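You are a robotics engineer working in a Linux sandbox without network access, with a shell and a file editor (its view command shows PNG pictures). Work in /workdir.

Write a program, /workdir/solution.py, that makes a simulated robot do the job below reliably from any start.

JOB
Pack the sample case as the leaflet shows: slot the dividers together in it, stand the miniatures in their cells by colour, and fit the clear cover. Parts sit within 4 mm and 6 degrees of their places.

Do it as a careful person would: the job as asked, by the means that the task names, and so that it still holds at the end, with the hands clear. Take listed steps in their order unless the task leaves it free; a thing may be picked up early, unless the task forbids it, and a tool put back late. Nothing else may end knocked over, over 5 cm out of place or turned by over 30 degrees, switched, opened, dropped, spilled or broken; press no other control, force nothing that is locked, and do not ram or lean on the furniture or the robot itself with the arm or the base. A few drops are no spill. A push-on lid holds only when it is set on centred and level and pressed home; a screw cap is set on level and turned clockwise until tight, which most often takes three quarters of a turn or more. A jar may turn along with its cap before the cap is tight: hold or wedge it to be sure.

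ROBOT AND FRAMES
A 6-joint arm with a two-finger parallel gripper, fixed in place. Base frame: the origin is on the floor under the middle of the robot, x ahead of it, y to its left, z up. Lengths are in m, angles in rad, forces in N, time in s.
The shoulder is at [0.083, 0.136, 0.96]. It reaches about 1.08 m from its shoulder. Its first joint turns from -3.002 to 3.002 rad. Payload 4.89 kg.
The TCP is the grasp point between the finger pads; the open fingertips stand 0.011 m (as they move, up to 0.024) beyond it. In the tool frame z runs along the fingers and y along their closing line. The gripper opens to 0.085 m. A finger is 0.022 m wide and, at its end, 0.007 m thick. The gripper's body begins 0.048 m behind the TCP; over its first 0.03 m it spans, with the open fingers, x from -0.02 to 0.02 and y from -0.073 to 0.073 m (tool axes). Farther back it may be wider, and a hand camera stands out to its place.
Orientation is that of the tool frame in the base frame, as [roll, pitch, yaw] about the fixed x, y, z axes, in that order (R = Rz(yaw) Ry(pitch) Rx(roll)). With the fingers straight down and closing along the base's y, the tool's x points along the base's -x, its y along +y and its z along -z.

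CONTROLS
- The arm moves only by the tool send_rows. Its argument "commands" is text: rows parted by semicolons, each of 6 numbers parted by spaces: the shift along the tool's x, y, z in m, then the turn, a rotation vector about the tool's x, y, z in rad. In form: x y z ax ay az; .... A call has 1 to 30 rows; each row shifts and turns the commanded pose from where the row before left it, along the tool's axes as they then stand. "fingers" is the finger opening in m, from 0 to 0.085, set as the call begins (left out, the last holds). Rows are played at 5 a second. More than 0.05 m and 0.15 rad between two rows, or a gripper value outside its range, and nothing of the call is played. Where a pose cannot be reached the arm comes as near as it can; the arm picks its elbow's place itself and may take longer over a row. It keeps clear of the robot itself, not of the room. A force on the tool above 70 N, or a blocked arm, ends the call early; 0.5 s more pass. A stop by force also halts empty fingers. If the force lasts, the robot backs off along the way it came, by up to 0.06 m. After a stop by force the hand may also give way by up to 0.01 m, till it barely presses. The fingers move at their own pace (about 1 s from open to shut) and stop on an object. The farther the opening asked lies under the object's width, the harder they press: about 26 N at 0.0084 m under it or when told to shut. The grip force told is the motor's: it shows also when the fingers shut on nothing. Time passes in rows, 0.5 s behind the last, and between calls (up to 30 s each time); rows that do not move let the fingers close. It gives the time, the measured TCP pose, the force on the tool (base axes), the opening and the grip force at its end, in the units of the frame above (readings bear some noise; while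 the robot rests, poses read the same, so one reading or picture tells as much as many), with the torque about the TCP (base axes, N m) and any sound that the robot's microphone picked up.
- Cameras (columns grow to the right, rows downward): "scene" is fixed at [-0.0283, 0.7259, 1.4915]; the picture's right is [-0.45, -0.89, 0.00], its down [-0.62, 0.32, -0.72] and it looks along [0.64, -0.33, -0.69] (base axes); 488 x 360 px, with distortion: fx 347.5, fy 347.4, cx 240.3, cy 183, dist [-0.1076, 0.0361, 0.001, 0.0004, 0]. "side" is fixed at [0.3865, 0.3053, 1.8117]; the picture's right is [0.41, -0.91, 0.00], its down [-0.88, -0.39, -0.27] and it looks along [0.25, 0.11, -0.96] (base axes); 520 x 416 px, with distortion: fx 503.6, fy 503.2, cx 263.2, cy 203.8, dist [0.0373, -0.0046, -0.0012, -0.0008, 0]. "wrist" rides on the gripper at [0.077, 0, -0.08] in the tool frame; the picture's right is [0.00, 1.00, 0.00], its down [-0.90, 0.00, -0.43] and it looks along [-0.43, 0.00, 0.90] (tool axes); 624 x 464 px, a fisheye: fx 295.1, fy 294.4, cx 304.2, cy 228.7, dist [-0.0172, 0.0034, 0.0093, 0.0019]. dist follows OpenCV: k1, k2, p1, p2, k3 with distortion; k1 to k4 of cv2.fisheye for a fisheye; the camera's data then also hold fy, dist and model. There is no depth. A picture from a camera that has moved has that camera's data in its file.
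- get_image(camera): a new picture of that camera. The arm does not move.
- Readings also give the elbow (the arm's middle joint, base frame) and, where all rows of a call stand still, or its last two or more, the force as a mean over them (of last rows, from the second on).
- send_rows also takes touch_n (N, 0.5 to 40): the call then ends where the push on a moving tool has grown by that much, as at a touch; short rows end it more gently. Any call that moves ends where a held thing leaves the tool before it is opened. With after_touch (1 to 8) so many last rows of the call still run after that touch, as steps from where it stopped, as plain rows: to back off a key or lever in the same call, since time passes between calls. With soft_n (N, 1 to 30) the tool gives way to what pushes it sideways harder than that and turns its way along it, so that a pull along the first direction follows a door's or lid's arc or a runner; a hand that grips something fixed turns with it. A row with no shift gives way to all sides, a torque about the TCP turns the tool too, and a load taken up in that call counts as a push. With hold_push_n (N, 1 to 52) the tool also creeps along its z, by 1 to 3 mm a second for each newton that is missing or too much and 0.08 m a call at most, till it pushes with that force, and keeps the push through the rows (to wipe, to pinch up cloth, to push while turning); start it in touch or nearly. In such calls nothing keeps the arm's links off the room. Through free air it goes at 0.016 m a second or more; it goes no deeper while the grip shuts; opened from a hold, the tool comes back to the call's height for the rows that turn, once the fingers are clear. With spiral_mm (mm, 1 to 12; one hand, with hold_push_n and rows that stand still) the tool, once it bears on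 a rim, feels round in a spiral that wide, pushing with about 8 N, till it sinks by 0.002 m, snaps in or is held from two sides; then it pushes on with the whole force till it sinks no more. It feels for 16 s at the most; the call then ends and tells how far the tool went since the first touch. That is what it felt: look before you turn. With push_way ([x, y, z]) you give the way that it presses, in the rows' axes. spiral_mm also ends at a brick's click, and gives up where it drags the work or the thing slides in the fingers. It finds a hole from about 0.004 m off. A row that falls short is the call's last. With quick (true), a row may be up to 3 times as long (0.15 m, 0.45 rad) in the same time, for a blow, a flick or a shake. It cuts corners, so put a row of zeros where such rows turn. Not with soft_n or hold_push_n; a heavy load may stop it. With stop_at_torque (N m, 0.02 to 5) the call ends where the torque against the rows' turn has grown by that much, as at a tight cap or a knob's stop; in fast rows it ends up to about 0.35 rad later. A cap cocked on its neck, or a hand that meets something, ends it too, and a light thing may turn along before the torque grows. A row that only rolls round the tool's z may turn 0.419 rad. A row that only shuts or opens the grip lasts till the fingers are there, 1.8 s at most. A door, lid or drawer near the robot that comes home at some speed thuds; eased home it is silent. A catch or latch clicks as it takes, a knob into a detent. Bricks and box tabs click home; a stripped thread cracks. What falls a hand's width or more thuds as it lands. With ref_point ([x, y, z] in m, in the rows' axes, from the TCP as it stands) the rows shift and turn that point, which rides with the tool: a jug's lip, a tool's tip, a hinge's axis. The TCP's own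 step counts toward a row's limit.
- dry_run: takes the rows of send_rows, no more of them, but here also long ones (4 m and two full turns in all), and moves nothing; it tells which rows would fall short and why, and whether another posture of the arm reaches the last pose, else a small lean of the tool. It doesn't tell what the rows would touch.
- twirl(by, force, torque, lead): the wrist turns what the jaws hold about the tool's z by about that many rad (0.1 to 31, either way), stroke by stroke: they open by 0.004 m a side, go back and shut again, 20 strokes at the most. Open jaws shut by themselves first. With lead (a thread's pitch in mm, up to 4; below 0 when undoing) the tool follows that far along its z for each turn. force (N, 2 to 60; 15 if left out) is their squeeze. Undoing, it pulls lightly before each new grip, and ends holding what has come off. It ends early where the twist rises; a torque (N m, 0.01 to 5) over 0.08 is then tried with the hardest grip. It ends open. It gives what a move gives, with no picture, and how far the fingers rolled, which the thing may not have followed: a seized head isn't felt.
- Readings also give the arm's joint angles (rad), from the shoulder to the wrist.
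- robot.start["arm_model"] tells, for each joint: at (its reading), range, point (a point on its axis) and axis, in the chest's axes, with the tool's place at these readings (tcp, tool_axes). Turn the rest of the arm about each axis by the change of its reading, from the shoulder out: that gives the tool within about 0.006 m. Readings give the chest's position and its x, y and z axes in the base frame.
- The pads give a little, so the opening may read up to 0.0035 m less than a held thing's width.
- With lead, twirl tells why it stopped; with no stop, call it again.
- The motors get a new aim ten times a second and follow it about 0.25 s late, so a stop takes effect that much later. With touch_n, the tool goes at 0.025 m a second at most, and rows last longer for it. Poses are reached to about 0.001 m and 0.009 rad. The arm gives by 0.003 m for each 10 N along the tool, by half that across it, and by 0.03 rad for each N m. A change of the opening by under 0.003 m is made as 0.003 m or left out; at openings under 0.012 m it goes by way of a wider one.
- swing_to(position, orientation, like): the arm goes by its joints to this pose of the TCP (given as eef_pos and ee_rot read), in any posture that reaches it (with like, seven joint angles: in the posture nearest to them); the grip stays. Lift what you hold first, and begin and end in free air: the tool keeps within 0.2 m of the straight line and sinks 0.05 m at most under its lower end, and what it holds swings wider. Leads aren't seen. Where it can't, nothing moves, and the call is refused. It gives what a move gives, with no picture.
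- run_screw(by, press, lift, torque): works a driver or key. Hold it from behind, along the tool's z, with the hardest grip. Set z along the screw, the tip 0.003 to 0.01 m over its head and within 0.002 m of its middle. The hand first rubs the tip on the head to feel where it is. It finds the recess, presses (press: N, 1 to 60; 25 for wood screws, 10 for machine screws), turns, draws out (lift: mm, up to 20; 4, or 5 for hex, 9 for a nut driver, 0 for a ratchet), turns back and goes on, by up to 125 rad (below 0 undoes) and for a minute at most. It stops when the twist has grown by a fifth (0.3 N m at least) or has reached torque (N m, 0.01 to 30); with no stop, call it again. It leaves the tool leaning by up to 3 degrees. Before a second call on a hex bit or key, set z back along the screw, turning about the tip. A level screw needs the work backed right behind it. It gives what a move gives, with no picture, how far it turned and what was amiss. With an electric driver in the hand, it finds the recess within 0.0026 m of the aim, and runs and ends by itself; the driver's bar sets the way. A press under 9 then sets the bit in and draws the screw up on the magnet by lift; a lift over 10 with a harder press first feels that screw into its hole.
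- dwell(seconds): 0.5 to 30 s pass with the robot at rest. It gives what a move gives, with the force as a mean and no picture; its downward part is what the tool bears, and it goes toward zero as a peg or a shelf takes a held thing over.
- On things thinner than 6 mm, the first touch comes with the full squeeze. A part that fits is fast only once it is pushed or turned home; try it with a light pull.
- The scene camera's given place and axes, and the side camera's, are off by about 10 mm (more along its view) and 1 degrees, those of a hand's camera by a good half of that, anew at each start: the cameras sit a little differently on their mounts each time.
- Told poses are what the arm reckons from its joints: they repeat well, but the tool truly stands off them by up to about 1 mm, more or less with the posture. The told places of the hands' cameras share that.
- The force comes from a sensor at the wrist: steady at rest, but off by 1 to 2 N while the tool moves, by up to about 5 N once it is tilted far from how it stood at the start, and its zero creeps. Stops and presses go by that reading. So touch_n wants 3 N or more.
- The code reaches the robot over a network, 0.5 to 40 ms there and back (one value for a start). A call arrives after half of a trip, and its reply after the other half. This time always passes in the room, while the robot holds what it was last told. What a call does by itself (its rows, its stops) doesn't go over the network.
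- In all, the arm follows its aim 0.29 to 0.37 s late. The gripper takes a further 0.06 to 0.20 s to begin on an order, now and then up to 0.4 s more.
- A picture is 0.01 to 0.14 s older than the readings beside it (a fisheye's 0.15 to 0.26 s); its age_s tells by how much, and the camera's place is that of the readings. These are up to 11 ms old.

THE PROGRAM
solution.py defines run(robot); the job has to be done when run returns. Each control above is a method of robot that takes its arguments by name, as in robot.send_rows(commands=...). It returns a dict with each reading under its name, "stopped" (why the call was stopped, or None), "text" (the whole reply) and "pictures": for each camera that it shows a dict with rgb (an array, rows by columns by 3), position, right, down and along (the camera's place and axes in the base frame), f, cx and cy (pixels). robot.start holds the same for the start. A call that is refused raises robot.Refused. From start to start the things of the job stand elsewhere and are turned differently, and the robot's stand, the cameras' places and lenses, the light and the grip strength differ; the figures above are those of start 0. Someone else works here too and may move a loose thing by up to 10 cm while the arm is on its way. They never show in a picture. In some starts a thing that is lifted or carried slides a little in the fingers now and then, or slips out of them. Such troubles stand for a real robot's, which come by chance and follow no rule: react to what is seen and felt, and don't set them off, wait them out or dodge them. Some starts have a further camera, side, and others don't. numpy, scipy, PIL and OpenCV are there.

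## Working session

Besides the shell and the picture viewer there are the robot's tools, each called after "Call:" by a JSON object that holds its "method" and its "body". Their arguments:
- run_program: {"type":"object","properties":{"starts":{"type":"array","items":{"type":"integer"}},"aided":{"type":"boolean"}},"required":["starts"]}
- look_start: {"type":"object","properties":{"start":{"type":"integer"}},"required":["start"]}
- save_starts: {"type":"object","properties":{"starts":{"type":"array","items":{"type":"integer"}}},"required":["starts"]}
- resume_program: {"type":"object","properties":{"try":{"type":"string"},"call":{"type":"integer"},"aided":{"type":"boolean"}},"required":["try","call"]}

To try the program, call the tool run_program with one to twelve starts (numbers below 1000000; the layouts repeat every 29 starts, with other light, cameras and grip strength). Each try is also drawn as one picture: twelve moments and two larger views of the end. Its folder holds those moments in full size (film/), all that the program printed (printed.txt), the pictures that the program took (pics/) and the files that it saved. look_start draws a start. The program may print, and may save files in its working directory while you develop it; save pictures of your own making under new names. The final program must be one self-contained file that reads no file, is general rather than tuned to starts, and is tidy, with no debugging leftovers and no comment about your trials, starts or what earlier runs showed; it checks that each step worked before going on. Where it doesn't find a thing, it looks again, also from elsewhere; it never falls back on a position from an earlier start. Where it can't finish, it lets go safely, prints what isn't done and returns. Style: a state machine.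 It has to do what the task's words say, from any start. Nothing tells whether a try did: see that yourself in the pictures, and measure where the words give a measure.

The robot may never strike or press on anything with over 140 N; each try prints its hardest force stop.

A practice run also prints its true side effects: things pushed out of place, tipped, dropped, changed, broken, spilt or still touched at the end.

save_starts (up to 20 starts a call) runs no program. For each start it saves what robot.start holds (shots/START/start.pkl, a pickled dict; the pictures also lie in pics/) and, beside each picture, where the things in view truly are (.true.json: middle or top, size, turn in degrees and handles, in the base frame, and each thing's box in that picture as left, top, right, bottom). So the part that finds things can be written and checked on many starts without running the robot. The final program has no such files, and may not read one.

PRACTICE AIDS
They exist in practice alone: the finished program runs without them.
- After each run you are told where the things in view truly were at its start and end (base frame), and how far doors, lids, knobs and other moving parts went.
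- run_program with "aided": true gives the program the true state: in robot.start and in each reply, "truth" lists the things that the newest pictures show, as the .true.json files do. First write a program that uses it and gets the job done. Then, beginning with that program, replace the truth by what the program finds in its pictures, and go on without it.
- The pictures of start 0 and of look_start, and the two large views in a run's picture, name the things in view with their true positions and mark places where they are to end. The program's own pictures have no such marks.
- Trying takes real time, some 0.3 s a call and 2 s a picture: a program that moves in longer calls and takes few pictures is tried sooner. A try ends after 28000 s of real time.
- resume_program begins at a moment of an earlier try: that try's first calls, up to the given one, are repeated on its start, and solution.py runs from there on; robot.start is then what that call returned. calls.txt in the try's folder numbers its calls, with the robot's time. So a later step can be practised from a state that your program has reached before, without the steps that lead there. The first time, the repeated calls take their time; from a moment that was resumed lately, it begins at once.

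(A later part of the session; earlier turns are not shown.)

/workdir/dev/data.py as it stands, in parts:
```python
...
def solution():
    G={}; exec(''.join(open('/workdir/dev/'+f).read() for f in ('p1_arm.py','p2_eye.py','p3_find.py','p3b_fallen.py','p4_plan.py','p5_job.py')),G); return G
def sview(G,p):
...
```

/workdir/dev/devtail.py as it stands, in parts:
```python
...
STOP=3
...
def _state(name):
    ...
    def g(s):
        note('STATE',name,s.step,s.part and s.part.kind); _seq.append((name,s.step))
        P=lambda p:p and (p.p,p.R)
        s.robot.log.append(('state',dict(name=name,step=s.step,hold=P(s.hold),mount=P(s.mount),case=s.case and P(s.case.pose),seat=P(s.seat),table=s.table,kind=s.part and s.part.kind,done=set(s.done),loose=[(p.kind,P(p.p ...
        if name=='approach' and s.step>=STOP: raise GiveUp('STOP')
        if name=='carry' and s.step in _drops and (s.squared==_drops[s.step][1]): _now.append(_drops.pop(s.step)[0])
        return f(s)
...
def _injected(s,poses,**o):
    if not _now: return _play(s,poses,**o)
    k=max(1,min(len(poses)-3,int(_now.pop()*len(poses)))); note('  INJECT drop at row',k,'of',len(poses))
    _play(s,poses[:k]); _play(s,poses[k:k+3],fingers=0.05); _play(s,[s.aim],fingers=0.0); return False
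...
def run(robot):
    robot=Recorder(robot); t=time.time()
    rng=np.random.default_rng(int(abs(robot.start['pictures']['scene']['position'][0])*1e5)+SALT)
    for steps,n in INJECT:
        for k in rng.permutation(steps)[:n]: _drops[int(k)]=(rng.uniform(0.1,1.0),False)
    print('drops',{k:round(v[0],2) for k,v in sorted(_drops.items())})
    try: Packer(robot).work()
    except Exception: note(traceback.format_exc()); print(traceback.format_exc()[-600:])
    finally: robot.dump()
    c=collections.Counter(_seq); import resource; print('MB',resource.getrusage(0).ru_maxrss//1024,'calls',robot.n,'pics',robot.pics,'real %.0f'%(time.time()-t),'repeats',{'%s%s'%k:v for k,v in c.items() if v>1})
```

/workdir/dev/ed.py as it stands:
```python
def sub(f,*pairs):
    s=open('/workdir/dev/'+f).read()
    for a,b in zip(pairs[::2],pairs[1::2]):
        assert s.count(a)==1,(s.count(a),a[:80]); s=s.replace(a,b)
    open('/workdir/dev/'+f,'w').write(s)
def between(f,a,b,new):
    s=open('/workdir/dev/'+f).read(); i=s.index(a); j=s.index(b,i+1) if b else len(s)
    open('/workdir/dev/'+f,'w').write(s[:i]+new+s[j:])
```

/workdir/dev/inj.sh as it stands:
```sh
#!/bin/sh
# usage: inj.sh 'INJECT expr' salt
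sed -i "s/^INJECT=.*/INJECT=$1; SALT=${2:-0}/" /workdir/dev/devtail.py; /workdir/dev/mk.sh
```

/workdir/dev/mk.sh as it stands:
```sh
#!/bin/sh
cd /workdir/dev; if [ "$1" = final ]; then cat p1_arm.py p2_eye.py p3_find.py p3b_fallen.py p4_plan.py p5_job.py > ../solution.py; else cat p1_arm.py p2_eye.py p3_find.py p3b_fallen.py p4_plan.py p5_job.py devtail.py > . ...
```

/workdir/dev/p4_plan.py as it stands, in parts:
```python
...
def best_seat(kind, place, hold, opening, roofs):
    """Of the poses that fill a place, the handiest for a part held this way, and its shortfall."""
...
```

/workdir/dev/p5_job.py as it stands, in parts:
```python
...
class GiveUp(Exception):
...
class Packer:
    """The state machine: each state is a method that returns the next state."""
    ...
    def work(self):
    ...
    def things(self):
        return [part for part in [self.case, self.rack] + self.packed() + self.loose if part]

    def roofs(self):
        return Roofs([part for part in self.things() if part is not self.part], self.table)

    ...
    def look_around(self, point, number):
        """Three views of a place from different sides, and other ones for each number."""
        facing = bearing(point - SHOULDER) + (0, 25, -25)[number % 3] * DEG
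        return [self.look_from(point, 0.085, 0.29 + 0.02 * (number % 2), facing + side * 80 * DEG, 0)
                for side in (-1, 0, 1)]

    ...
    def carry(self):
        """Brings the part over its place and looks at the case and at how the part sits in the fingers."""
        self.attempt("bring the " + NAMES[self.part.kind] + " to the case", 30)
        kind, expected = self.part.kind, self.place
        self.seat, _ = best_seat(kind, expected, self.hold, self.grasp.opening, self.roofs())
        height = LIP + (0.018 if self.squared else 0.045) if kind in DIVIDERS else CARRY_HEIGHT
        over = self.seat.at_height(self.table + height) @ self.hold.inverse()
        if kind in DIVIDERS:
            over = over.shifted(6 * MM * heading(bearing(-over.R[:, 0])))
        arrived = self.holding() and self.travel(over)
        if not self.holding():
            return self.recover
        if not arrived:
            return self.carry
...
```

```bash
cd /workdir/dev && python3 - <<'EOF'
from ed import *
sub('p5_job.py','''        self.seat, _ = best_seat(kind, expected, self.hold, self.grasp.opening, self.roofs())
''','''        self.seat, lack = best_seat(kind, expected, self.hold, self.grasp.opening, self.roofs())
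        if lack > 0.02:
            return self.set_aside
''')
sub('devtail.py',"STOP=3","STOP=99\nGATHER=True",
"k=max(1,min(len(poses)-3,int(_now.pop()*len(poses))))","k=max(1,min(len(poses)-3,int(_now.pop()*min(len(poses),14))))",
"        if name=='approach' and s.step>=STOP","""        if GATHER and name=='take_stock' and s.step is not None:
            T=[o for k,kw,r in s.robot.log[-30:] if k=='get_image' for o in r['truth'] if 'divider' in o['name']]
            known=[p for p in s.things() if p.kind in DIVIDERS]
            o=max(T,key=lambda o:min([np.linalg.norm(p.middle-o['centre']) for p in known])); print({k:v for k,v in o.items() if k not in('box','size')})
            s.robot.log.append(('state',dict([kw for k,kw,r in s.robot.log if k=='state'][-1],name='gather',lost=o),None))
            s.look_around(np.array(o['centre']),0); raise GiveUp('GATHER')
        if name=='approach' and s.step>=STOP""")
sub('devtail.py',"    try: Packer(robot).work()","    if GATHER: Packer.to_do=lambda s,f=Packer.to_do: f(s)[:1]\n    try: Packer(robot).work()")
EOF
./inj.sh '[(range(0,4),1)]' 1
```

```text
1661 ../solution.py
```

Call:
{"method": "run_program", "body": {"starts": [0,1,2,3,4,5,6,7,8,9,10,11], "aided": true}}

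```text
start 0: the program ran to its end; ended at 222 s after 124 calls; force stops 0; side effects: none; picture: runs/019_start0/film.png
truly, at the start (base frame, m): sample case middle [0.655, 0.373, 0.767], turned 109.0 degrees; long divider middle [0.935, 0.309, 0.768], turned -45.0 degrees; long divider middle [0.962, 0.326, 0.768], turned -45.0 degrees; short divider middle [0.877, 0.241, 0.768], turned -45.0 degrees; short divider middle [0.898, 0.262, 0.768], turned -45.0 degrees; short divider middle [0.919, 0.283, 0.768], turned -45.0 degrees; red miniature middle [0.584, 0.626, 0.789], turned 144.0 degrees; red miniature middle [0.332, 0.69, 0.789], turned 51.0 degrees; red miniature middle [0.562, 0.508, 0.789], turned 58.0 degrees; blue miniature middle [0.326, 0.58, 0.789], turned -39.0 degrees; blue miniature middle [0.379, 0.499, 0.789], turned -74.0 degrees; blue miniature middle [0.469, 0.642, 0.789], turned -63.0 degrees; green miniature middle [0.519, 0.693, 0.789], turned -127.0 degrees; green miniature middle [0.728, 0.515, 0.789], turned -108.0 degrees; green miniature middle [0.523, 0.577, 0.789], turned -57.0 degrees; white miniature middle [0.434, 0.759, 0.789], turned -20.0 degrees
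truly, at the end (base frame, m): sample case middle [0.655, 0.373, 0.767], turned 109.0 degrees; long divider middle [0.635, 0.366, 0.77], turned 108.0 degrees; long divider middle [0.676, 0.381, 0.77], turned 109.0 degrees; short divider middle [0.775, 0.262, 0.755], turned -10.0 degrees; short divider middle [0.898, 0.262, 0.768], turned -45.0 degrees; short divider middle [0.919, 0.283, 0.768], turned -45.0 degrees; red miniature middle [0.584, 0.626, 0.789], turned 144.0 degrees; red miniature middle [0.332, 0.69, 0.789], turned 51.0 degrees; red miniature middle [0.562, 0.508, 0.789], turned 58.0 degrees; blue miniature middle [0.326, 0.58, 0.789], turned -39.0 degrees; blue miniature middle [0.379, 0.499, 0.789], turned -74.0 degrees; blue miniature middle [0.469, 0.642, 0.789], turned -63.0 degrees; green miniature middle [0.519, 0.693, 0.789], turned -127.0 degrees; green miniature middle [0.728, 0.515, 0.789], turned -108.0 degrees; green miniature middle [0.523, 0.577, 0.789], turned -57.0 degrees; white miniature middle [0.434, 0.759, 0.789], turned -20.0 degrees
drops {2: 0.54}
{'name': 'short divider', 'centre': [0.775, 0.262, 0.755], 'yaw': -10.0, 'tilt': 50, 'foot_top_z': [0.74, 0.77]}
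Cannot finish: GATHER
Not in place: short divider
MB 292 calls 124 pics 31 real 198 repeats {'carry0': 2, 'carry1': 2}

start 1: the program ran to its end; ended at 219 s after 120 calls; force stops 0; side effects: none; picture: runs/019_start1/film.png
truly, at the start (base frame, m): sample case middle [0.616, 0.464, 0.767], turned 27.0 degrees; long divider middle [0.87, 0.375, 0.768], turned -45.0 degrees; long divider middle [0.891, 0.396, 0.768], turned -45.0 degrees; short divider middle [0.806, 0.311, 0.768], turned -45.0 degrees; short divider middle [0.827, 0.332, 0.768], turned -45.0 degrees; short divider middle [0.849, 0.354, 0.768], turned -45.0 degrees; red miniature middle [0.385, 0.69, 0.789], turned 82.0 degrees; red miniature middle [0.298, 0.681, 0.789], turned -10.0 degrees; red miniature middle [0.573, 0.635, 0.789], turned 114.0 degrees; blue miniature middle [0.247, 0.588, 0.789], turned 24.0 degrees; blue miniature middle [0.305, 0.546, 0.789], turned 73.0 degrees; blue miniature middle [0.529, 0.819, 0.789], turned -11.0 degrees; green miniature middle [0.339, 0.749, 0.789], turned -36.0 degrees; green miniature middle [0.493, 0.727, 0.789], turned -45.0 degrees; green miniature middle [0.492, 0.556, 0.789], turned 100.0 degrees; white miniature middle [0.47, 0.864, 0.789], turned 179.0 degrees
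truly, at the end (base frame, m): sample case middle [0.617, 0.464, 0.767], turned 27.0 degrees; long divider middle [0.627, 0.445, 0.77], turned 27.0 degrees; long divider middle [0.608, 0.485, 0.77], turned 27.0 degrees; short divider middle [0.733, 0.322, 0.745], turned -31.0 degrees; short divider middle [0.827, 0.332, 0.768], turned -45.0 degrees; short divider middle [0.849, 0.354, 0.768], turned -45.0 degrees; red miniature middle [0.385, 0.69, 0.789], turned 82.0 degrees; red miniature middle [0.298, 0.681, 0.789], turned -10.0 degrees; red miniature middle [0.573, 0.635, 0.789], turned 114.0 degrees; blue miniature middle [0.247, 0.588, 0.789], turned 24.0 degrees; blue miniature middle [0.305, 0.546, 0.789], turned 73.0 degrees; blue miniature middle [0.529, 0.819, 0.789], turned -11.0 degrees; green miniature middle [0.339, 0.749, 0.789], turned -36.0 degrees; green miniature middle [0.493, 0.727, 0.789], turned -45.0 degrees; green miniature middle [0.492, 0.556, 0.789], turned 100.0 degrees; white miniature middle [0.47, 0.864, 0.789], turned 179.0 degrees
drops {2: 0.58}
{'name': 'short divider', 'centre': [0.733, 0.322, 0.745], 'yaw': -31.0, 'tilt': 95, 'foot_top_z': [0.74, 0.75]}
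Cannot finish: GATHER
Not in place: short divider
MB 280 calls 120 pics 31 real 185 repeats {'carry0': 2, 'carry1': 2}

start 2: the program ran to its end; ended at 157 s after 89 calls; force stops 0; side effects: none; picture: runs/019_start2/film.png
truly, at the start (base frame, m): sample case middle [0.611, 0.4, 0.767], turned -69.0 degrees; long divider middle [0.868, 0.305, 0.768], turned -45.0 degrees; long divider middle [0.891, 0.326, 0.768], turned -45.0 degrees; short divider middle [0.806, 0.241, 0.768], turned -45.0 degrees; short divider middle [0.827, 0.262, 0.768], turned -45.0 degrees; short divider middle [0.848, 0.283, 0.768], turned -45.0 degrees; red miniature middle [0.394, 0.634, 0.789], turned -21.0 degrees; red miniature middle [0.279, 0.593, 0.789], turned 111.0 degrees; red miniature middle [0.491, 0.54, 0.789], turned -93.0 degrees; blue miniature middle [0.238, 0.648, 0.789], turned -97.0 degrees; blue miniature middle [0.326, 0.446, 0.789], turned -9.0 degrees; blue miniature middle [0.521, 0.73, 0.789], turned -153.0 degrees; green miniature middle [0.363, 0.706, 0.789], turned 154.0 degrees; green miniature middle [0.544, 0.597, 0.789], turned -50.0 degrees; green miniature middle [0.448, 0.478, 0.789], turned -15.0 degrees; white miniature middle [0.438, 0.825, 0.789], turned 29.0 degrees
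truly, at the end (base frame, m): sample case middle [0.611, 0.401, 0.767], turned -69.0 degrees; long divider middle [0.591, 0.392, 0.77], turned 111.0 degrees; long divider middle [0.796, 0.318, 0.779], turned -46.0 degrees; short divider middle [0.806, 0.241, 0.768], turned -45.0 degrees; short divider middle [0.826, 0.261, 0.768], turned -45.0 degrees; short divider middle [0.849, 0.284, 0.768], turned -45.0 degrees; red miniature middle [0.394, 0.634, 0.789], turned -21.0 degrees; red miniature middle [0.279, 0.593, 0.789], turned 111.0 degrees; red miniature middle [0.491, 0.54, 0.789], turned -93.0 degrees; blue miniature middle [0.238, 0.648, 0.789], turned -97.0 degrees; blue miniature middle [0.326, 0.446, 0.789], turned -9.0 degrees; blue miniature middle [0.521, 0.73, 0.789], turned -153.0 degrees; green miniature middle [0.363, 0.706, 0.789], turned 154.0 degrees; green miniature middle [0.544, 0.597, 0.789], turned -50.0 degrees; green miniature middle [0.448, 0.478, 0.789], turned -15.0 degrees; white miniature middle [0.438, 0.825, 0.789], turned 29.0 degrees
drops {1: 0.54}
{'name': 'long divider', 'centre': [0.796, 0.318, 0.779], 'yaw': -46.0, 'tilt': 46, 'foot_top_z': [0.752, 0.805]}
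Cannot finish: GATHER
Not in place: long divider
MB 271 calls 89 pics 28 real 138 repeats {'carry0': 2}

start 3: the program ran to its end; ended at 276 s after 154 calls; force stops 0; side effects: none; picture: runs/019_start3/film.png
truly, at the start (base frame, m): sample case middle [0.671, 0.369, 0.767], turned 12.0 degrees; long divider middle [0.94, 0.304, 0.768], turned -45.0 degrees; long divider middle [0.962, 0.326, 0.768], turned -45.0 degrees; short divider middle [0.877, 0.241, 0.768], turned -45.0 degrees; short divider middle [0.898, 0.262, 0.768], turned -45.0 degrees; short divider middle [0.919, 0.283, 0.768], turned -45.0 degrees; red miniature middle [0.452, 0.69, 0.789], turned -93.0 degrees; red miniature middle [0.308, 0.573, 0.789], turned -44.0 degrees; red miniature middle [0.623, 0.55, 0.789], turned -11.0 degrees; blue miniature middle [0.324, 0.642, 0.789], turned 40.0 degrees; blue miniature middle [0.374, 0.498, 0.789], turned -39.0 degrees; blue miniature middle [0.528, 0.615, 0.789], turned 10.0 degrees; green miniature middle [0.499, 0.75, 0.789], turned 42.0 degrees; green miniature middle [0.641, 0.627, 0.789], turned -33.0 degrees; green miniature middle [0.543, 0.522, 0.789], turned -61.0 degrees; white miniature middle [0.394, 0.73, 0.789], turned -49.0 degrees
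truly, at the end (base frame, m): sample case middle [0.672, 0.371, 0.767], turned 12.0 degrees; long divider middle [0.677, 0.35, 0.77], turned 12.0 degrees; long divider middle [0.668, 0.392, 0.77], turned -168.0 degrees; short divider middle [0.672, 0.371, 0.77], turned 102.0 degrees; short divider middle [0.78, 0.261, 0.75], turned -23.0 degrees; short divider middle [0.919, 0.283, 0.768], turned -45.0 degrees; red miniature middle [0.452, 0.69, 0.789], turned -93.0 degrees; red miniature middle [0.308, 0.573, 0.789], turned -44.0 degrees; red miniature middle [0.623, 0.55, 0.789], turned -11.0 degrees; blue miniature middle [0.324, 0.642, 0.789], turned 40.0 degrees; blue miniature middle [0.374, 0.498, 0.789], turned -39.0 degrees; blue miniature middle [0.528, 0.615, 0.789], turned 10.0 degrees; green miniature middle [0.499, 0.75, 0.789], turned 42.0 degrees; green miniature middle [0.641, 0.627, 0.789], turned -33.0 degrees; green miniature middle [0.543, 0.522, 0.789], turned -61.0 degrees; white miniature middle [0.394, 0.73, 0.789], turned -49.0 degrees
drops {3: 0.69}
{'name': 'short divider', 'centre': [0.78, 0.261, 0.75], 'yaw': -23.0, 'tilt': 67, 'foot_top_z': [0.74, 0.76]}
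Cannot finish: GATHER
Not in place: short divider
MB 300 calls 154 pics 34 real 227 repeats {'carry0': 2, 'carry1': 2, 'carry2': 2}

start 4: the program ran to its end; ended at 162 s after 89 calls; force stops 0; side effects: none; picture: runs/019_start4/film.png
truly, at the start (base frame, m): sample case middle [0.654, 0.435, 0.767], turned -99.0 degrees; long divider middle [0.87, 0.304, 0.768], turned -45.0 degrees; long divider middle [0.891, 0.325, 0.768], turned -45.0 degrees; short divider middle [0.806, 0.24, 0.768], turned -45.0 degrees; short divider middle [0.827, 0.262, 0.768], turned -45.0 degrees; short divider middle [0.849, 0.283, 0.768], turned -45.0 degrees; red miniature middle [0.436, 0.623, 0.789], turned -122.0 degrees; red miniature middle [0.288, 0.667, 0.789], turned 13.0 degrees; red miniature middle [0.46, 0.54, 0.789], turned -134.0 degrees; blue miniature middle [0.233, 0.587, 0.789], turned -94.0 degrees; blue miniature middle [0.309, 0.487, 0.789], turned -40.0 degrees; blue miniature middle [0.516, 0.659, 0.789], turned -79.0 degrees; green miniature middle [0.415, 0.717, 0.789], turned 19.0 degrees; green miniature middle [0.565, 0.576, 0.789], turned 71.0 degrees; green miniature middle [0.481, 0.372, 0.789], turned -53.0 degrees; white miniature middle [0.524, 0.735, 0.789], turned -137.0 degrees
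truly, at the end (base frame, m): sample case middle [0.654, 0.436, 0.767], turned -99.0 degrees; long divider middle [0.633, 0.439, 0.77], turned 81.0 degrees; long divider middle [0.779, 0.348, 0.746], turned 37.0 degrees; short divider middle [0.806, 0.24, 0.768], turned -45.0 degrees; short divider middle [0.827, 0.262, 0.768], turned -45.0 degrees; short divider middle [0.849, 0.283, 0.768], turned -45.0 degrees; red miniature middle [0.436, 0.623, 0.789], turned -122.0 degrees; red miniature middle [0.288, 0.667, 0.789], turned 13.0 degrees; red miniature middle [0.46, 0.54, 0.789], turned -134.0 degrees; blue miniature middle [0.233, 0.587, 0.789], turned -94.0 degrees; blue miniature middle [0.309, 0.487, 0.789], turned -40.0 degrees; blue miniature middle [0.516, 0.659, 0.789], turned -79.0 degrees; green miniature middle [0.415, 0.717, 0.789], turned 19.0 degrees; green miniature middle [0.565, 0.576, 0.789], turned 71.0 degrees; green miniature middle [0.481, 0.372, 0.789], turned -53.0 degrees; white miniature middle [0.524, 0.735, 0.789], turned -137.0 degrees
drops {1: 0.84}
{'name': 'long divider', 'centre': [0.779, 0.348, 0.746], 'yaw': 37.0, 'tilt': 82, 'foot_top_z': [0.74, 0.752]}
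Cannot finish: GATHER
Not in place: long divider
MB 270 calls 89 pics 28 real 143 repeats {'carry0': 2}

start 5: the program ran to its end; ended at 102 s after 58 calls; force stops 0; side effects: none; picture: runs/019_start5/film.png
truly, at the start (base frame, m): sample case middle [0.509, 0.454, 0.767], turned 42.0 degrees; long divider middle [0.799, 0.375, 0.768], turned -45.0 degrees; long divider middle [0.82, 0.396, 0.768], turned -45.0 degrees; short divider middle [0.735, 0.311, 0.768], turned -45.0 degrees; short divider middle [0.756, 0.333, 0.768], turned -45.0 degrees; short divider middle [0.778, 0.354, 0.768], turned -46.0 degrees; red miniature middle [0.333, 0.699, 0.789], turned 156.0 degrees; red miniature middle [0.192, 0.729, 0.789], turned -53.0 degrees; red miniature middle [0.441, 0.617, 0.789], turned 101.0 degrees; blue miniature middle [0.179, 0.61, 0.789], turned -49.0 degrees; blue miniature middle [0.239, 0.536, 0.789], turned 161.0 degrees; blue miniature middle [0.408, 0.776, 0.789], turned -136.0 degrees; green miniature middle [0.258, 0.781, 0.789], turned -124.0 degrees; green miniature middle [0.52, 0.641, 0.789], turned -133.0 degrees; green miniature middle [0.335, 0.544, 0.789], turned 66.0 degrees; white miniature middle [0.349, 0.862, 0.789], turned -31.0 degrees
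truly, at the end (base frame, m): sample case middle [0.509, 0.454, 0.767], turned 42.0 degrees; long divider middle [0.629, 0.38, 0.745], turned 23.0 degrees; long divider middle [0.82, 0.396, 0.768], turned -45.0 degrees; short divider middle [0.735, 0.311, 0.768], turned -45.0 degrees; short divider middle [0.756, 0.332, 0.768], turned -45.0 degrees; short divider middle [0.778, 0.354, 0.768], turned -46.0 degrees; red miniature middle [0.333, 0.699, 0.789], turned 156.0 degrees; red miniature middle [0.192, 0.729, 0.789], turned -53.0 degrees; red miniature middle [0.441, 0.617, 0.789], turned 101.0 degrees; blue miniature middle [0.179, 0.61, 0.789], turned -49.0 degrees; blue miniature middle [0.239, 0.536, 0.789], turned 161.0 degrees; blue miniature middle [0.408, 0.776, 0.789], turned -136.0 degrees; green miniature middle [0.258, 0.781, 0.789], turned -124.0 degrees; green miniature middle [0.52, 0.641, 0.789], turned -133.0 degrees; green miniature middle [0.335, 0.544, 0.789], turned 66.0 degrees; white miniature middle [0.349, 0.862, 0.789], turned -31.0 degrees
drops {0: 0.75}
{'name': 'long divider', 'centre': [0.629, 0.38, 0.745], 'yaw': 23.0, 'tilt': 87, 'foot_top_z': [0.74, 0.75]}
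Cannot finish: GATHER
Not in place: long divider
MB 267 calls 58 pics 25 real 89 repeats {}

start 6: the program ran to its end; ended at 258 s after 152 calls; force stops 0; side effects: none; picture: runs/019_start6/film.png
truly, at the start (base frame, m): sample case middle [0.673, 0.43, 0.767], turned 128.0 degrees; long divider middle [0.87, 0.304, 0.768], turned -45.0 degrees; long divider middle [0.891, 0.325, 0.768], turned -45.0 degrees; short divider middle [0.806, 0.24, 0.768], turned -45.0 degrees; short divider middle [0.827, 0.262, 0.768], turned -45.0 degrees; short divider middle [0.849, 0.283, 0.768], turned -45.0 degrees; red miniature middle [0.385, 0.638, 0.789], turned 55.0 degrees; red miniature middle [0.274, 0.661, 0.789], turned -14.0 degrees; red miniature middle [0.494, 0.553, 0.789], turned -57.0 degrees; blue miniature middle [0.235, 0.55, 0.789], turned -52.0 degrees; blue miniature middle [0.289, 0.494, 0.789], turned 129.0 degrees; blue miniature middle [0.571, 0.756, 0.789], turned 60.0 degrees; green miniature middle [0.31, 0.756, 0.789], turned 137.0 degrees; green miniature middle [0.607, 0.575, 0.789], turned -125.0 degrees; green miniature middle [0.386, 0.462, 0.789], turned -95.0 degrees; white miniature middle [0.502, 0.714, 0.789], turned 61.0 degrees
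truly, at the end (base frame, m): sample case middle [0.673, 0.431, 0.767], turned 129.0 degrees; long divider middle [0.656, 0.417, 0.77], turned -51.0 degrees; long divider middle [0.69, 0.444, 0.77], turned -51.0 degrees; short divider middle [0.806, 0.24, 0.768], turned -45.0 degrees; short divider middle [0.673, 0.43, 0.77], turned 39.0 degrees; short divider middle [0.735, 0.409, 0.795], turned 6.0 degrees; red miniature middle [0.385, 0.638, 0.789], turned 55.0 degrees; red miniature middle [0.274, 0.661, 0.789], turned -14.0 degrees; red miniature middle [0.494, 0.553, 0.789], turned -57.0 degrees; blue miniature middle [0.235, 0.55, 0.789], turned -52.0 degrees; blue miniature middle [0.289, 0.494, 0.789], turned 129.0 degrees; blue miniature middle [0.571, 0.756, 0.789], turned 60.0 degrees; green miniature middle [0.31, 0.756, 0.789], turned 137.0 degrees; green miniature middle [0.607, 0.575, 0.789], turned -125.0 degrees; green miniature middle [0.386, 0.462, 0.789], turned -95.0 degrees; white miniature middle [0.502, 0.714, 0.789], turned 61.0 degrees
drops {3: 0.78}
{'name': 'short divider', 'centre': [0.735, 0.409, 0.795], 'yaw': 6.0, 'tilt': 90, 'foot_top_z': [0.792, 0.798]}
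Cannot finish: GATHER
Not in place: short divider
MB 286 calls 152 pics 34 real 207 repeats {'carry0': 2, 'carry1': 2, 'carry2': 2}

start 7: the program ran to its end; ended at 228 s after 123 calls; force stops 0; side effects: none; picture: runs/019_start7/film.png
truly, at the start (base frame, m): sample case middle [0.69, 0.529, 0.767], turned 110.0 degrees; long divider middle [0.907, 0.408, 0.768], turned -45.0 degrees; long divider middle [0.926, 0.431, 0.768], turned -45.0 degrees; short divider middle [0.841, 0.346, 0.768], turned -45.0 degrees; short divider middle [0.863, 0.368, 0.768], turned -45.0 degrees; short divider middle [0.884, 0.389, 0.768], turned -45.0 degrees; red miniature middle [0.526, 0.706, 0.789], turned -13.0 degrees; red miniature middle [0.298, 0.67, 0.789], turned 6.0 degrees; red miniature middle [0.463, 0.655, 0.789], turned -115.0 degrees; blue miniature middle [0.226, 0.723, 0.789], turned -80.0 degrees; blue miniature middle [0.419, 0.594, 0.789], turned 78.0 degrees; blue miniature middle [0.536, 0.787, 0.789], turned -25.0 degrees; green miniature middle [0.327, 0.836, 0.789], turned -2.0 degrees; green miniature middle [0.593, 0.739, 0.789], turned 68.0 degrees; green miniature middle [0.491, 0.436, 0.789], turned -164.0 degrees; white miniature middle [0.442, 0.836, 0.789], turned -13.0 degrees
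truly, at the end (base frame, m): sample case middle [0.69, 0.529, 0.767], turned 110.0 degrees; long divider middle [0.67, 0.521, 0.77], turned 110.0 degrees; long divider middle [0.711, 0.537, 0.77], turned 110.0 degrees; short divider middle [0.841, 0.346, 0.768], turned -45.0 degrees; short divider middle [0.863, 0.368, 0.768], turned -45.0 degrees; short divider middle [0.884, 0.389, 0.768], turned -45.0 degrees; red miniature middle [0.526, 0.706, 0.789], turned -13.0 degrees; red miniature middle [0.298, 0.67, 0.789], turned 6.0 degrees; red miniature middle [0.463, 0.655, 0.789], turned -115.0 degrees; blue miniature middle [0.226, 0.723, 0.789], turned -80.0 degrees; blue miniature middle [0.419, 0.594, 0.789], turned 78.0 degrees; blue miniature middle [0.536, 0.787, 0.789], turned -25.0 degrees; green miniature middle [0.327, 0.836, 0.789], turned -2.0 degrees; green miniature middle [0.593, 0.739, 0.789], turned 68.0 degrees; green miniature middle [0.491, 0.436, 0.789], turned -164.0 degrees; white miniature middle [0.442, 0.836, 0.789], turned -13.0 degrees
drops {2: 0.11}
{'name': 'short divider', 'centre': [0.863, 0.368, 0.768], 'yaw': -45.0, 'tilt': 0, 'foot_top_z': [0.746, 0.79]}
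Cannot finish: GATHER
Not in place: short divider
MB 288 calls 123 pics 31 real 186 repeats {'carry0': 2, 'carry1': 2}

start 8: the program ran to its end; ended at 215 s after 122 calls; force stops 0; side effects: none; picture: runs/019_start8/film.png
truly, at the start (base frame, m): sample case middle [0.728, 0.364, 0.767], turned 108.0 degrees; long divider middle [0.94, 0.233, 0.768], turned -45.0 degrees; long divider middle [0.962, 0.255, 0.768], turned -45.0 degrees; short divider middle [0.877, 0.17, 0.768], turned -45.0 degrees; short divider middle [0.898, 0.191, 0.768], turned -45.0 degrees; short divider middle [0.919, 0.212, 0.768], turned -45.0 degrees; red miniature middle [0.46, 0.444, 0.789], turned 173.0 degrees; red miniature middle [0.327, 0.616, 0.789], turned -1.0 degrees; red miniature middle [0.577, 0.3, 0.789], turned -115.0 degrees; blue miniature middle [0.248, 0.548, 0.789], turned 132.0 degrees; blue miniature middle [0.333, 0.427, 0.789], turned -127.0 degrees; blue miniature middle [0.606, 0.615, 0.789], turned 0.0 degrees; green miniature middle [0.425, 0.686, 0.789], turned -131.0 degrees; green miniature middle [0.661, 0.526, 0.789], turned -70.0 degrees; green miniature middle [0.508, 0.395, 0.789], turned -91.0 degrees; white miniature middle [0.559, 0.663, 0.789], turned 82.0 degrees
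truly, at the end (base frame, m): sample case middle [0.728, 0.364, 0.767], turned 107.0 degrees; long divider middle [0.707, 0.357, 0.77], turned 108.0 degrees; long divider middle [0.748, 0.371, 0.77], turned 107.0 degrees; short divider middle [0.877, 0.17, 0.768], turned -45.0 degrees; short divider middle [0.727, 0.364, 0.8], turned 20.0 degrees; short divider middle [0.919, 0.212, 0.768], turned -45.0 degrees; red miniature middle [0.46, 0.444, 0.789], turned 173.0 degrees; red miniature middle [0.327, 0.616, 0.789], turned -1.0 degrees; red miniature middle [0.577, 0.3, 0.789], turned -115.0 degrees; blue miniature middle [0.248, 0.548, 0.789], turned 132.0 degrees; blue miniature middle [0.333, 0.427, 0.789], turned -127.0 degrees; blue miniature middle [0.606, 0.615, 0.789], turned 0.0 degrees; green miniature middle [0.425, 0.686, 0.789], turned -131.0 degrees; green miniature middle [0.661, 0.526, 0.789], turned -70.0 degrees; green miniature middle [0.508, 0.395, 0.789], turned -91.0 degrees; white miniature middle [0.559, 0.663, 0.789], turned 82.0 degrees
drops {2: 0.99}
{'name': 'short divider', 'centre': [0.727, 0.364, 0.8], 'yaw': 20.0, 'tilt': 14, 'foot_top_z': [0.763, 0.837]}
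Cannot finish: GATHER
Not in place: short divider
MB 282 calls 122 pics 31 real 187 repeats {'carry0': 2, 'carry1': 2}

start 9: the program ran to its end; ended at 262 s after 156 calls; force stops 0; side effects: none; picture: runs/019_start9/film.png
truly, at the start (base frame, m): sample case middle [0.648, 0.289, 0.767], turned -43.0 degrees; long divider middle [0.905, 0.198, 0.768], turned -45.0 degrees; long divider middle [0.926, 0.22, 0.768], turned -45.0 degrees; short divider middle [0.841, 0.135, 0.768], turned -45.0 degrees; short divider middle [0.863, 0.156, 0.768], turned -45.0 degrees; short divider middle [0.884, 0.177, 0.768], turned -45.0 degrees; red miniature middle [0.444, 0.511, 0.789], turned 54.0 degrees; red miniature middle [0.398, 0.638, 0.789], turned -39.0 degrees; red miniature middle [0.64, 0.467, 0.789], turned -67.0 degrees; blue miniature middle [0.269, 0.483, 0.789], turned -166.0 degrees; blue miniature middle [0.299, 0.395, 0.789], turned 175.0 degrees; blue miniature middle [0.583, 0.618, 0.789], turned -144.0 degrees; green miniature middle [0.339, 0.588, 0.789], turned -47.0 degrees; green miniature middle [0.497, 0.548, 0.789], turned 92.0 degrees; green miniature middle [0.473, 0.327, 0.789], turned 173.0 degrees; white miniature middle [0.458, 0.689, 0.789], turned 134.0 degrees
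truly, at the end (base frame, m): sample case middle [0.648, 0.291, 0.767], turned -43.0 degrees; long divider middle [0.632, 0.275, 0.77], turned -43.0 degrees; long divider middle [0.663, 0.308, 0.77], turned -43.0 degrees; short divider middle [0.647, 0.292, 0.77], turned 47.0 degrees; short divider middle [0.764, 0.16, 0.761], turned -38.0 degrees; short divider middle [0.884, 0.177, 0.768], turned -45.0 degrees; red miniature middle [0.444, 0.511, 0.789], turned 54.0 degrees; red miniature middle [0.398, 0.638, 0.789], turned -39.0 degrees; red miniature middle [0.64, 0.467, 0.789], turned -67.0 degrees; blue miniature middle [0.269, 0.483, 0.789], turned -166.0 degrees; blue miniature middle [0.299, 0.395, 0.789], turned 175.0 degrees; blue miniature middle [0.583, 0.618, 0.789], turned -144.0 degrees; green miniature middle [0.339, 0.588, 0.789], turned -47.0 degrees; green miniature middle [0.497, 0.548, 0.789], turned 92.0 degrees; green miniature middle [0.473, 0.327, 0.789], turned 173.0 degrees; white miniature middle [0.458, 0.689, 0.789], turned 134.0 degrees
drops {3: 0.44}
{'name': 'short divider', 'centre': [0.764, 0.16, 0.761], 'yaw': -38.0, 'tilt': 21, 'foot_top_z': [0.74, 0.782]}
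Cannot finish: GATHER
Not in place: short divider
MB 283 calls 156 pics 34 real 227 repeats {'carry0': 2, 'carry1': 2, 'carry2': 2}

start 10: the program ran to its end; ended at 156 s after 89 calls; force stops 0; side effects: none; picture: runs/019_start10/film.png
truly, at the start (base frame, m): sample case middle [0.556, 0.422, 0.767], turned 165.0 degrees; long divider middle [0.834, 0.339, 0.768], turned -45.0 degrees; long divider middle [0.856, 0.361, 0.768], turned -45.0 degrees; short divider middle [0.768, 0.279, 0.768], turned -45.0 degrees; short divider middle [0.792, 0.297, 0.768], turned -45.0 degrees; short divider middle [0.813, 0.318, 0.768], turned -45.0 degrees; red miniature middle [0.481, 0.604, 0.789], turned -19.0 degrees; red miniature middle [0.364, 0.691, 0.789], turned 76.0 degrees; red miniature middle [0.415, 0.643, 0.789], turned 147.0 degrees; blue miniature middle [0.219, 0.744, 0.789], turned -118.0 degrees; blue miniature middle [0.247, 0.53, 0.789], turned 15.0 degrees; blue miniature middle [0.468, 0.713, 0.789], turned 84.0 degrees; green miniature middle [0.28, 0.675, 0.789], turned 57.0 degrees; green miniature middle [0.533, 0.645, 0.789], turned 33.0 degrees; green miniature middle [0.417, 0.521, 0.789], turned -72.0 degrees; white miniature middle [0.415, 0.755, 0.789], turned -145.0 degrees
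truly, at the end (base frame, m): sample case middle [0.556, 0.422, 0.767], turned 165.0 degrees; long divider middle [0.55, 0.401, 0.77], turned -15.0 degrees; long divider middle [0.746, 0.331, 0.784], turned -42.0 degrees; short divider middle [0.768, 0.279, 0.768], turned -45.0 degrees; short divider middle [0.792, 0.297, 0.768], turned -45.0 degrees; short divider middle [0.813, 0.318, 0.768], turned -45.0 degrees; red miniature middle [0.481, 0.604, 0.789], turned -19.0 degrees; red miniature middle [0.364, 0.691, 0.789], turned 76.0 degrees; red miniature middle [0.415, 0.643, 0.789], turned 147.0 degrees; blue miniature middle [0.219, 0.744, 0.789], turned -118.0 degrees; blue miniature middle [0.247, 0.53, 0.789], turned 15.0 degrees; blue miniature middle [0.468, 0.713, 0.789], turned 84.0 degrees; green miniature middle [0.28, 0.675, 0.789], turned 57.0 degrees; green miniature middle [0.533, 0.645, 0.789], turned 33.0 degrees; green miniature middle [0.417, 0.521, 0.789], turned -72.0 degrees; white miniature middle [0.415, 0.755, 0.789], turned -145.0 degrees
drops {1: 0.44}
{'name': 'long divider', 'centre': [0.746, 0.331, 0.784], 'yaw': -42.0, 'tilt': 0, 'foot_top_z': [0.762, 0.806]}
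Cannot finish: GATHER
Not in place: long divider
MB 273 calls 89 pics 28 real 132 repeats {'carry0': 2}

start 11: the program ran to its end; ended at 281 s after 155 calls; force stops 0; side effects: none; picture: runs/019_start11/film.png
truly, at the start (base frame, m): sample case middle [0.682, 0.444, 0.767], turned -142.0 degrees; long divider middle [0.94, 0.304, 0.768], turned -45.0 degrees; long divider middle [0.962, 0.326, 0.768], turned -45.0 degrees; short divider middle [0.877, 0.241, 0.768], turned -45.0 degrees; short divider middle [0.898, 0.262, 0.768], turned -45.0 degrees; short divider middle [0.919, 0.283, 0.768], turned -45.0 degrees; red miniature middle [0.487, 0.628, 0.789], turned -26.0 degrees; red miniature middle [0.299, 0.677, 0.789], turned -106.0 degrees; red miniature middle [0.553, 0.555, 0.789], turned 39.0 degrees; blue miniature middle [0.318, 0.573, 0.789], turned -164.0 degrees; blue miniature middle [0.37, 0.497, 0.789], turned 110.0 degrees; blue miniature middle [0.608, 0.669, 0.789], turned -47.0 degrees; green miniature middle [0.457, 0.698, 0.789], turned 5.0 degrees; green miniature middle [0.581, 0.615, 0.789], turned -136.0 degrees; green miniature middle [0.496, 0.346, 0.789], turned -60.0 degrees; white miniature middle [0.423, 0.812, 0.789], turned -115.0 degrees
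truly, at the end (base frame, m): sample case middle [0.683, 0.442, 0.767], turned -142.0 degrees; long divider middle [0.669, 0.46, 0.77], turned 38.0 degrees; long divider middle [0.697, 0.425, 0.77], turned 38.0 degrees; short divider middle [0.683, 0.443, 0.77], turned -52.0 degrees; short divider middle [0.898, 0.262, 0.768], turned -45.0 degrees; short divider middle [0.719, 0.468, 0.799], turned -51.0 degrees; red miniature middle [0.487, 0.628, 0.789], turned -26.0 degrees; red miniature middle [0.299, 0.677, 0.789], turned -106.0 degrees; red miniature middle [0.553, 0.555, 0.789], turned 39.0 degrees; blue miniature middle [0.318, 0.573, 0.789], turned -164.0 degrees; blue miniature middle [0.37, 0.497, 0.789], turned 110.0 degrees; blue miniature middle [0.608, 0.669, 0.789], turned -47.0 degrees; green miniature middle [0.457, 0.698, 0.789], turned 5.0 degrees; green miniature middle [0.581, 0.615, 0.789], turned -136.0 degrees; green miniature middle [0.496, 0.346, 0.789], turned -60.0 degrees; white miniature middle [0.423, 0.812, 0.789], turned -115.0 degrees
drops {3: 0.78}
{'name': 'short divider', 'centre': [0.719, 0.468, 0.799], 'yaw': -51.0, 'tilt': 16, 'foot_top_z': [0.761, 0.838]}
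Cannot finish: GATHER
Not in place: short divider
MB 299 calls 155 pics 34 real 232 repeats {'carry0': 2, 'carry1': 2, 'carry2': 2}
```

```bash
cd /workdir/dev; ls; wc -l p*.py devtail.py; cat mk.sh inj.sh stop.sh f.sh n.sh; cat devtail.py
```

```text
build.sh
cal0.npy
data.py
devtail.py
ed.py
f.sh
fit0.py
geo.py
inj.sh
mk.sh
mont.py
mounts.pkl
n.sh
ov.py
p1_arm.py
p2_eye.py
p3_find.py
p3b_fallen.py
p4_old.py
p4_plan.py
p5_job.py
p5_old.py
sh.py
slides.py
stop.sh
t1.py
t10.py
t11.py
t12.py
t13.py
t14.py
t15.py
t16.py
t17.py
t18.py
t19.py
t2.py
t20.py
t21.py
t22.py
t23.py
t24.py
t25.py
t26.py
t27.py
t28.py
t29.py
t3.py
t30.py
t31.py
t32.py
t33.py
t34.py
t35.py
t36.py
t37.py
t38.py
t39.py
t4.py
t40.py
t5.py
t6.py
t7.py
t8.py
t9.py
tab.py
v1.py
v2.py
x_data.py
x_div.py
xlib.py
   209 p1_arm.py
   323 p2_eye.py
   205 p3_find.py
    87 p3b_fallen.py
   129 p4_old.py
   171 p4_plan.py
   582 p5_job.py
   446 p5_old.py
    84 devtail.py
  2236 total
#!/bin/sh
cd /workdir/dev; if [ "$1" = final ]; then cat p1_arm.py p2_eye.py p3_find.py p3b_fallen.py p4_plan.py p5_job.py > ../solution.py; else cat p1_arm.py p2_eye.py p3_find.py p3b_fallen.py p4_plan.py p5_job.py devtail.py > ../solution.py; fi; cd /workdir/tmp; python3 -c "exec(open('../solution.py').read())" && wc -l ../solution.py
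#!/bin/sh
# usage: inj.sh 'INJECT expr' salt
sed -i "s/^INJECT=.*/INJECT=$1; SALT=${2:-0}/" /workdir/dev/devtail.py; /workdir/dev/mk.sh
#!/bin/sh
sed -i "s/^STOP=.*/STOP=$1/" /workdir/dev/devtail.py; /workdir/dev/mk.sh
#!/bin/sh
# usage: f.sh run step : the gist of one step
awk -v s="$2" '/^STATE/{on=($3==s)} on' /workdir/runs/$1/notes.txt | grep -E "STATE|fallen|grasp|INJECT|stopped|ease_down|'fingers': 0.0}|heard" | sed -e 's/stopped in row \([0-9]*\): the force on the tool changed.*/TOUCH r\1/' -e "s/{'touch_n': \([0-9.]*\)}/t\1/" -e 's/  */ /g' -e 's/^STATE \([a-z_]*\).*/@\1/' | cut -c1-110 | awk '/^@/{printf "%s ",$0; next} {print}'
#!/bin/sh
# usage: n.sh run 'start pattern' count [occurrence]
awk -v p="$2" -v n="$3" -v o="${4:-1}" '$0~p && !f {k++; if(k==o) f=1} f && c<n {print; c++}' /workdir/runs/$1/notes.txt | sed -e 's/stopped in row \([0-9]*\): the force on the tool changed.*/TOUCH r\1/' -e "s/{'touch_n': \([0-9.]*\)}/t\1/" -e 's/  */ /g' | cut -c1-150


# ======== development only
import pickle, time, traceback
INJECT=[(range(0,4),1)]; SALT=1
STOP=99
GATHER=True
np.set_printoptions(suppress=True,linewidth=200,precision=2)
_notes=open('notes.txt','a')
def note(*a): print(*a,file=_notes,flush=True)
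class Recorder:
    def __init__(s, robot):
        s._r = robot; s.start = robot.start; s.Refused = robot.Refused; s.log = [('start', {}, robot.start)]; s.n = 0; s.state=''; s.pics=0
    def __getattr__(s, name):
        f = getattr(s._r, name)
        def call(**kw):
            if name=='get_image': s.pics+=1; s.tag('%d'%s.pics); note('  PIC',s.pics)
            r = f(**kw); s.n += 1; s.log.append((name, kw, r))
            if 'eef_pos' in r:
                snd=[l for l in r['text'].split('\n') if any(w in l.lower() for w in ('sound','heard','click','thud'))]
                note('  #%d'%s.n,'t%.0f'%r['clock'],kw.get('commands','').count(';')+1,{k:v for k,v in kw.items() if k!='commands'} or '',np.round(np.array(r['eef_pos'])*1e3,1),'F',np.array(r.get('mean force',r['ft_force'])),'w%.1f'%(r['gripper_width']*1e3),(r['stopped'] or '')[:70],*snd)
            return r
        return call
    def tag(s, name, **kw): s.log.append(('tag', dict(kw, name=name), None))
    def dump(s): pickle.dump(s.log, open('log.pkl', 'wb'))
_fit=fit
def fit(views,pose,looks,*a,**k):
    r=_fit(views,pose,looks,*a,**k); name=[n for n,l in LOOKS.items() if l is looks]; d=pose.to(r.pose)*1e3
    if name!=['red']: note('    fit',name and name[0],'%.2f'%r.support,r.spots,np.round(d,1),'sp',np.round(r.spread[:2]*1e3,2))
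    return r
def _wrap(name):
    f=getattr(Packer,name)
    def g(s,*a,**k):
        r=f(s,*a,**k); note('    %s ->'%name,'%.1f mm'%(r*1e3) if isinstance(r,float) else r); return r
    setattr(Packer,name,g)
for _n in ('ease_down',): _wrap(_n)
_fm=find_miniatures
def find_miniatures(views,centre,radius):
    r=_fm(views,centre,radius); note('    minis',[(p.kind[0],tuple(np.round((p.pose.p-centre)[:2]*1e3,1).tolist())) for p in sorted(r,key=lambda p:p.apart(centre))[:3]],len(r)); return r
_seq=[]
def _state(name):
    f=getattr(Packer,name)
    def g(s):
        note('STATE',name,s.step,s.part and s.part.kind); _seq.append((name,s.step))
        P=lambda p:p and (p.p,p.R)
        s.robot.log.append(('state',dict(name=name,step=s.step,hold=P(s.hold),mount=P(s.mount),case=s.case and P(s.case.pose),seat=P(s.seat),table=s.table,kind=s.part and s.part.kind,done=set(s.done),loose=[(p.kind,P(p.pose),p.astray) for p in s.loose],part=s.part and P(s.part.pose),rack=s.rack and P(s.rack.pose)),None))
        if GATHER and name=='take_stock' and s.step is not None:
            T=[o for k,kw,r in s.robot.log[-30:] if k=='get_image' for o in r['truth'] if 'divider' in o['name']]
            known=[p for p in s.things() if p.kind in DIVIDERS]
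            o=max(T,key=lambda o:min([np.linalg.norm(p.middle-o['centre']) for p in known])); print({k:v for k,v in o.items() if k not in('box','size')})
            s.robot.log.append(('state',dict([kw for k,kw,r in s.robot.log if k=='state'][-1],name='gather',lost=o),None))
            s.look_around(np.array(o['centre']),0); raise GiveUp('GATHER')
        if name=='approach' and s.step>=STOP: raise GiveUp('STOP')
        if name=='carry' and s.step in _drops and (s.squared==_drops[s.step][1]): _now.append(_drops.pop(s.step)[0])
        return f(s)
    setattr(Packer,name,g)
_drops={}; _now=[]
_play=Arm.play
def _injected(s,poses,**o):
    if not _now: return _play(s,poses,**o)
    k=max(1,min(len(poses)-3,int(_now.pop()*min(len(poses),14)))); note('  INJECT drop at row',k,'of',len(poses))
    _play(s,poses[:k]); _play(s,poses[k:k+3],fingers=0.05); _play(s,[s.aim],fingers=0.0); return False
Arm.play=_injected
_ff=find_fallen_miniature
def find_fallen_miniature(views,cap,roofs):
    p,sc=_ff(views,cap,roofs); note('    fallen',p.kind,'%.2f'%sc,'cap',np.round(cap*1e3),'mid',np.round(p.pose([0,0,.049])*1e3),'tilt %.0f'%np.degrees(np.arccos(p.pose.R[2,2]))); return p,sc
_bg=best_grasp
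def best_grasp(part,places,roofs,misses=0):
    g,l=_bg(part,places,roofs,misses)
    if l>0 or part.astray: note('    grasp lack %.1f'%(l*1e3),'thick %.0f'%(g.thickness*1e3),'tilt %.0f'%np.degrees(np.arccos(-g.hand.R[2,2])),'phi %.0f'%np.degrees(np.arccos(-g.hold.R[2,2])),'slant %.2f'%g.hand.R[2,1])
    return g,l
_src=[n for n,f in vars(Packer).items() if callable(f) and f.__code__.co_argcount==1 and n not in ('work','packed','things','roofs','to_do','resting_places','holding','look','let_go','withdraw') and f.__name__!='g']
for _n in _src: _state(_n)
def run(robot):
    robot=Recorder(robot); t=time.time()
    rng=np.random.default_rng(int(abs(robot.start['pictures']['scene']['position'][0])*1e5)+SALT)
    for steps,n in INJECT:
        for k in rng.permutation(steps)[:n]: _drops[int(k)]=(rng.uniform(0.1,1.0),False)
    print('drops',{k:round(v[0],2) for k,v in sorted(_drops.items())})
    if GATHER: Packer.to_do=lambda s,f=Packer.to_do: f(s)[:1]
    try: Packer(robot).work()
    except Exception: note(traceback.format_exc()); print(traceback.format_exc()[-600:])
    finally: robot.dump()
    c=collections.Counter(_seq); import resource; print('MB',resource.getrusage(0).ru_maxrss//1024,'calls',robot.n,'pics',robot.pics,'real %.0f'%(time.time()-t),'repeats',{'%s%s'%k:v for k,v in c.items() if v>1})
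```

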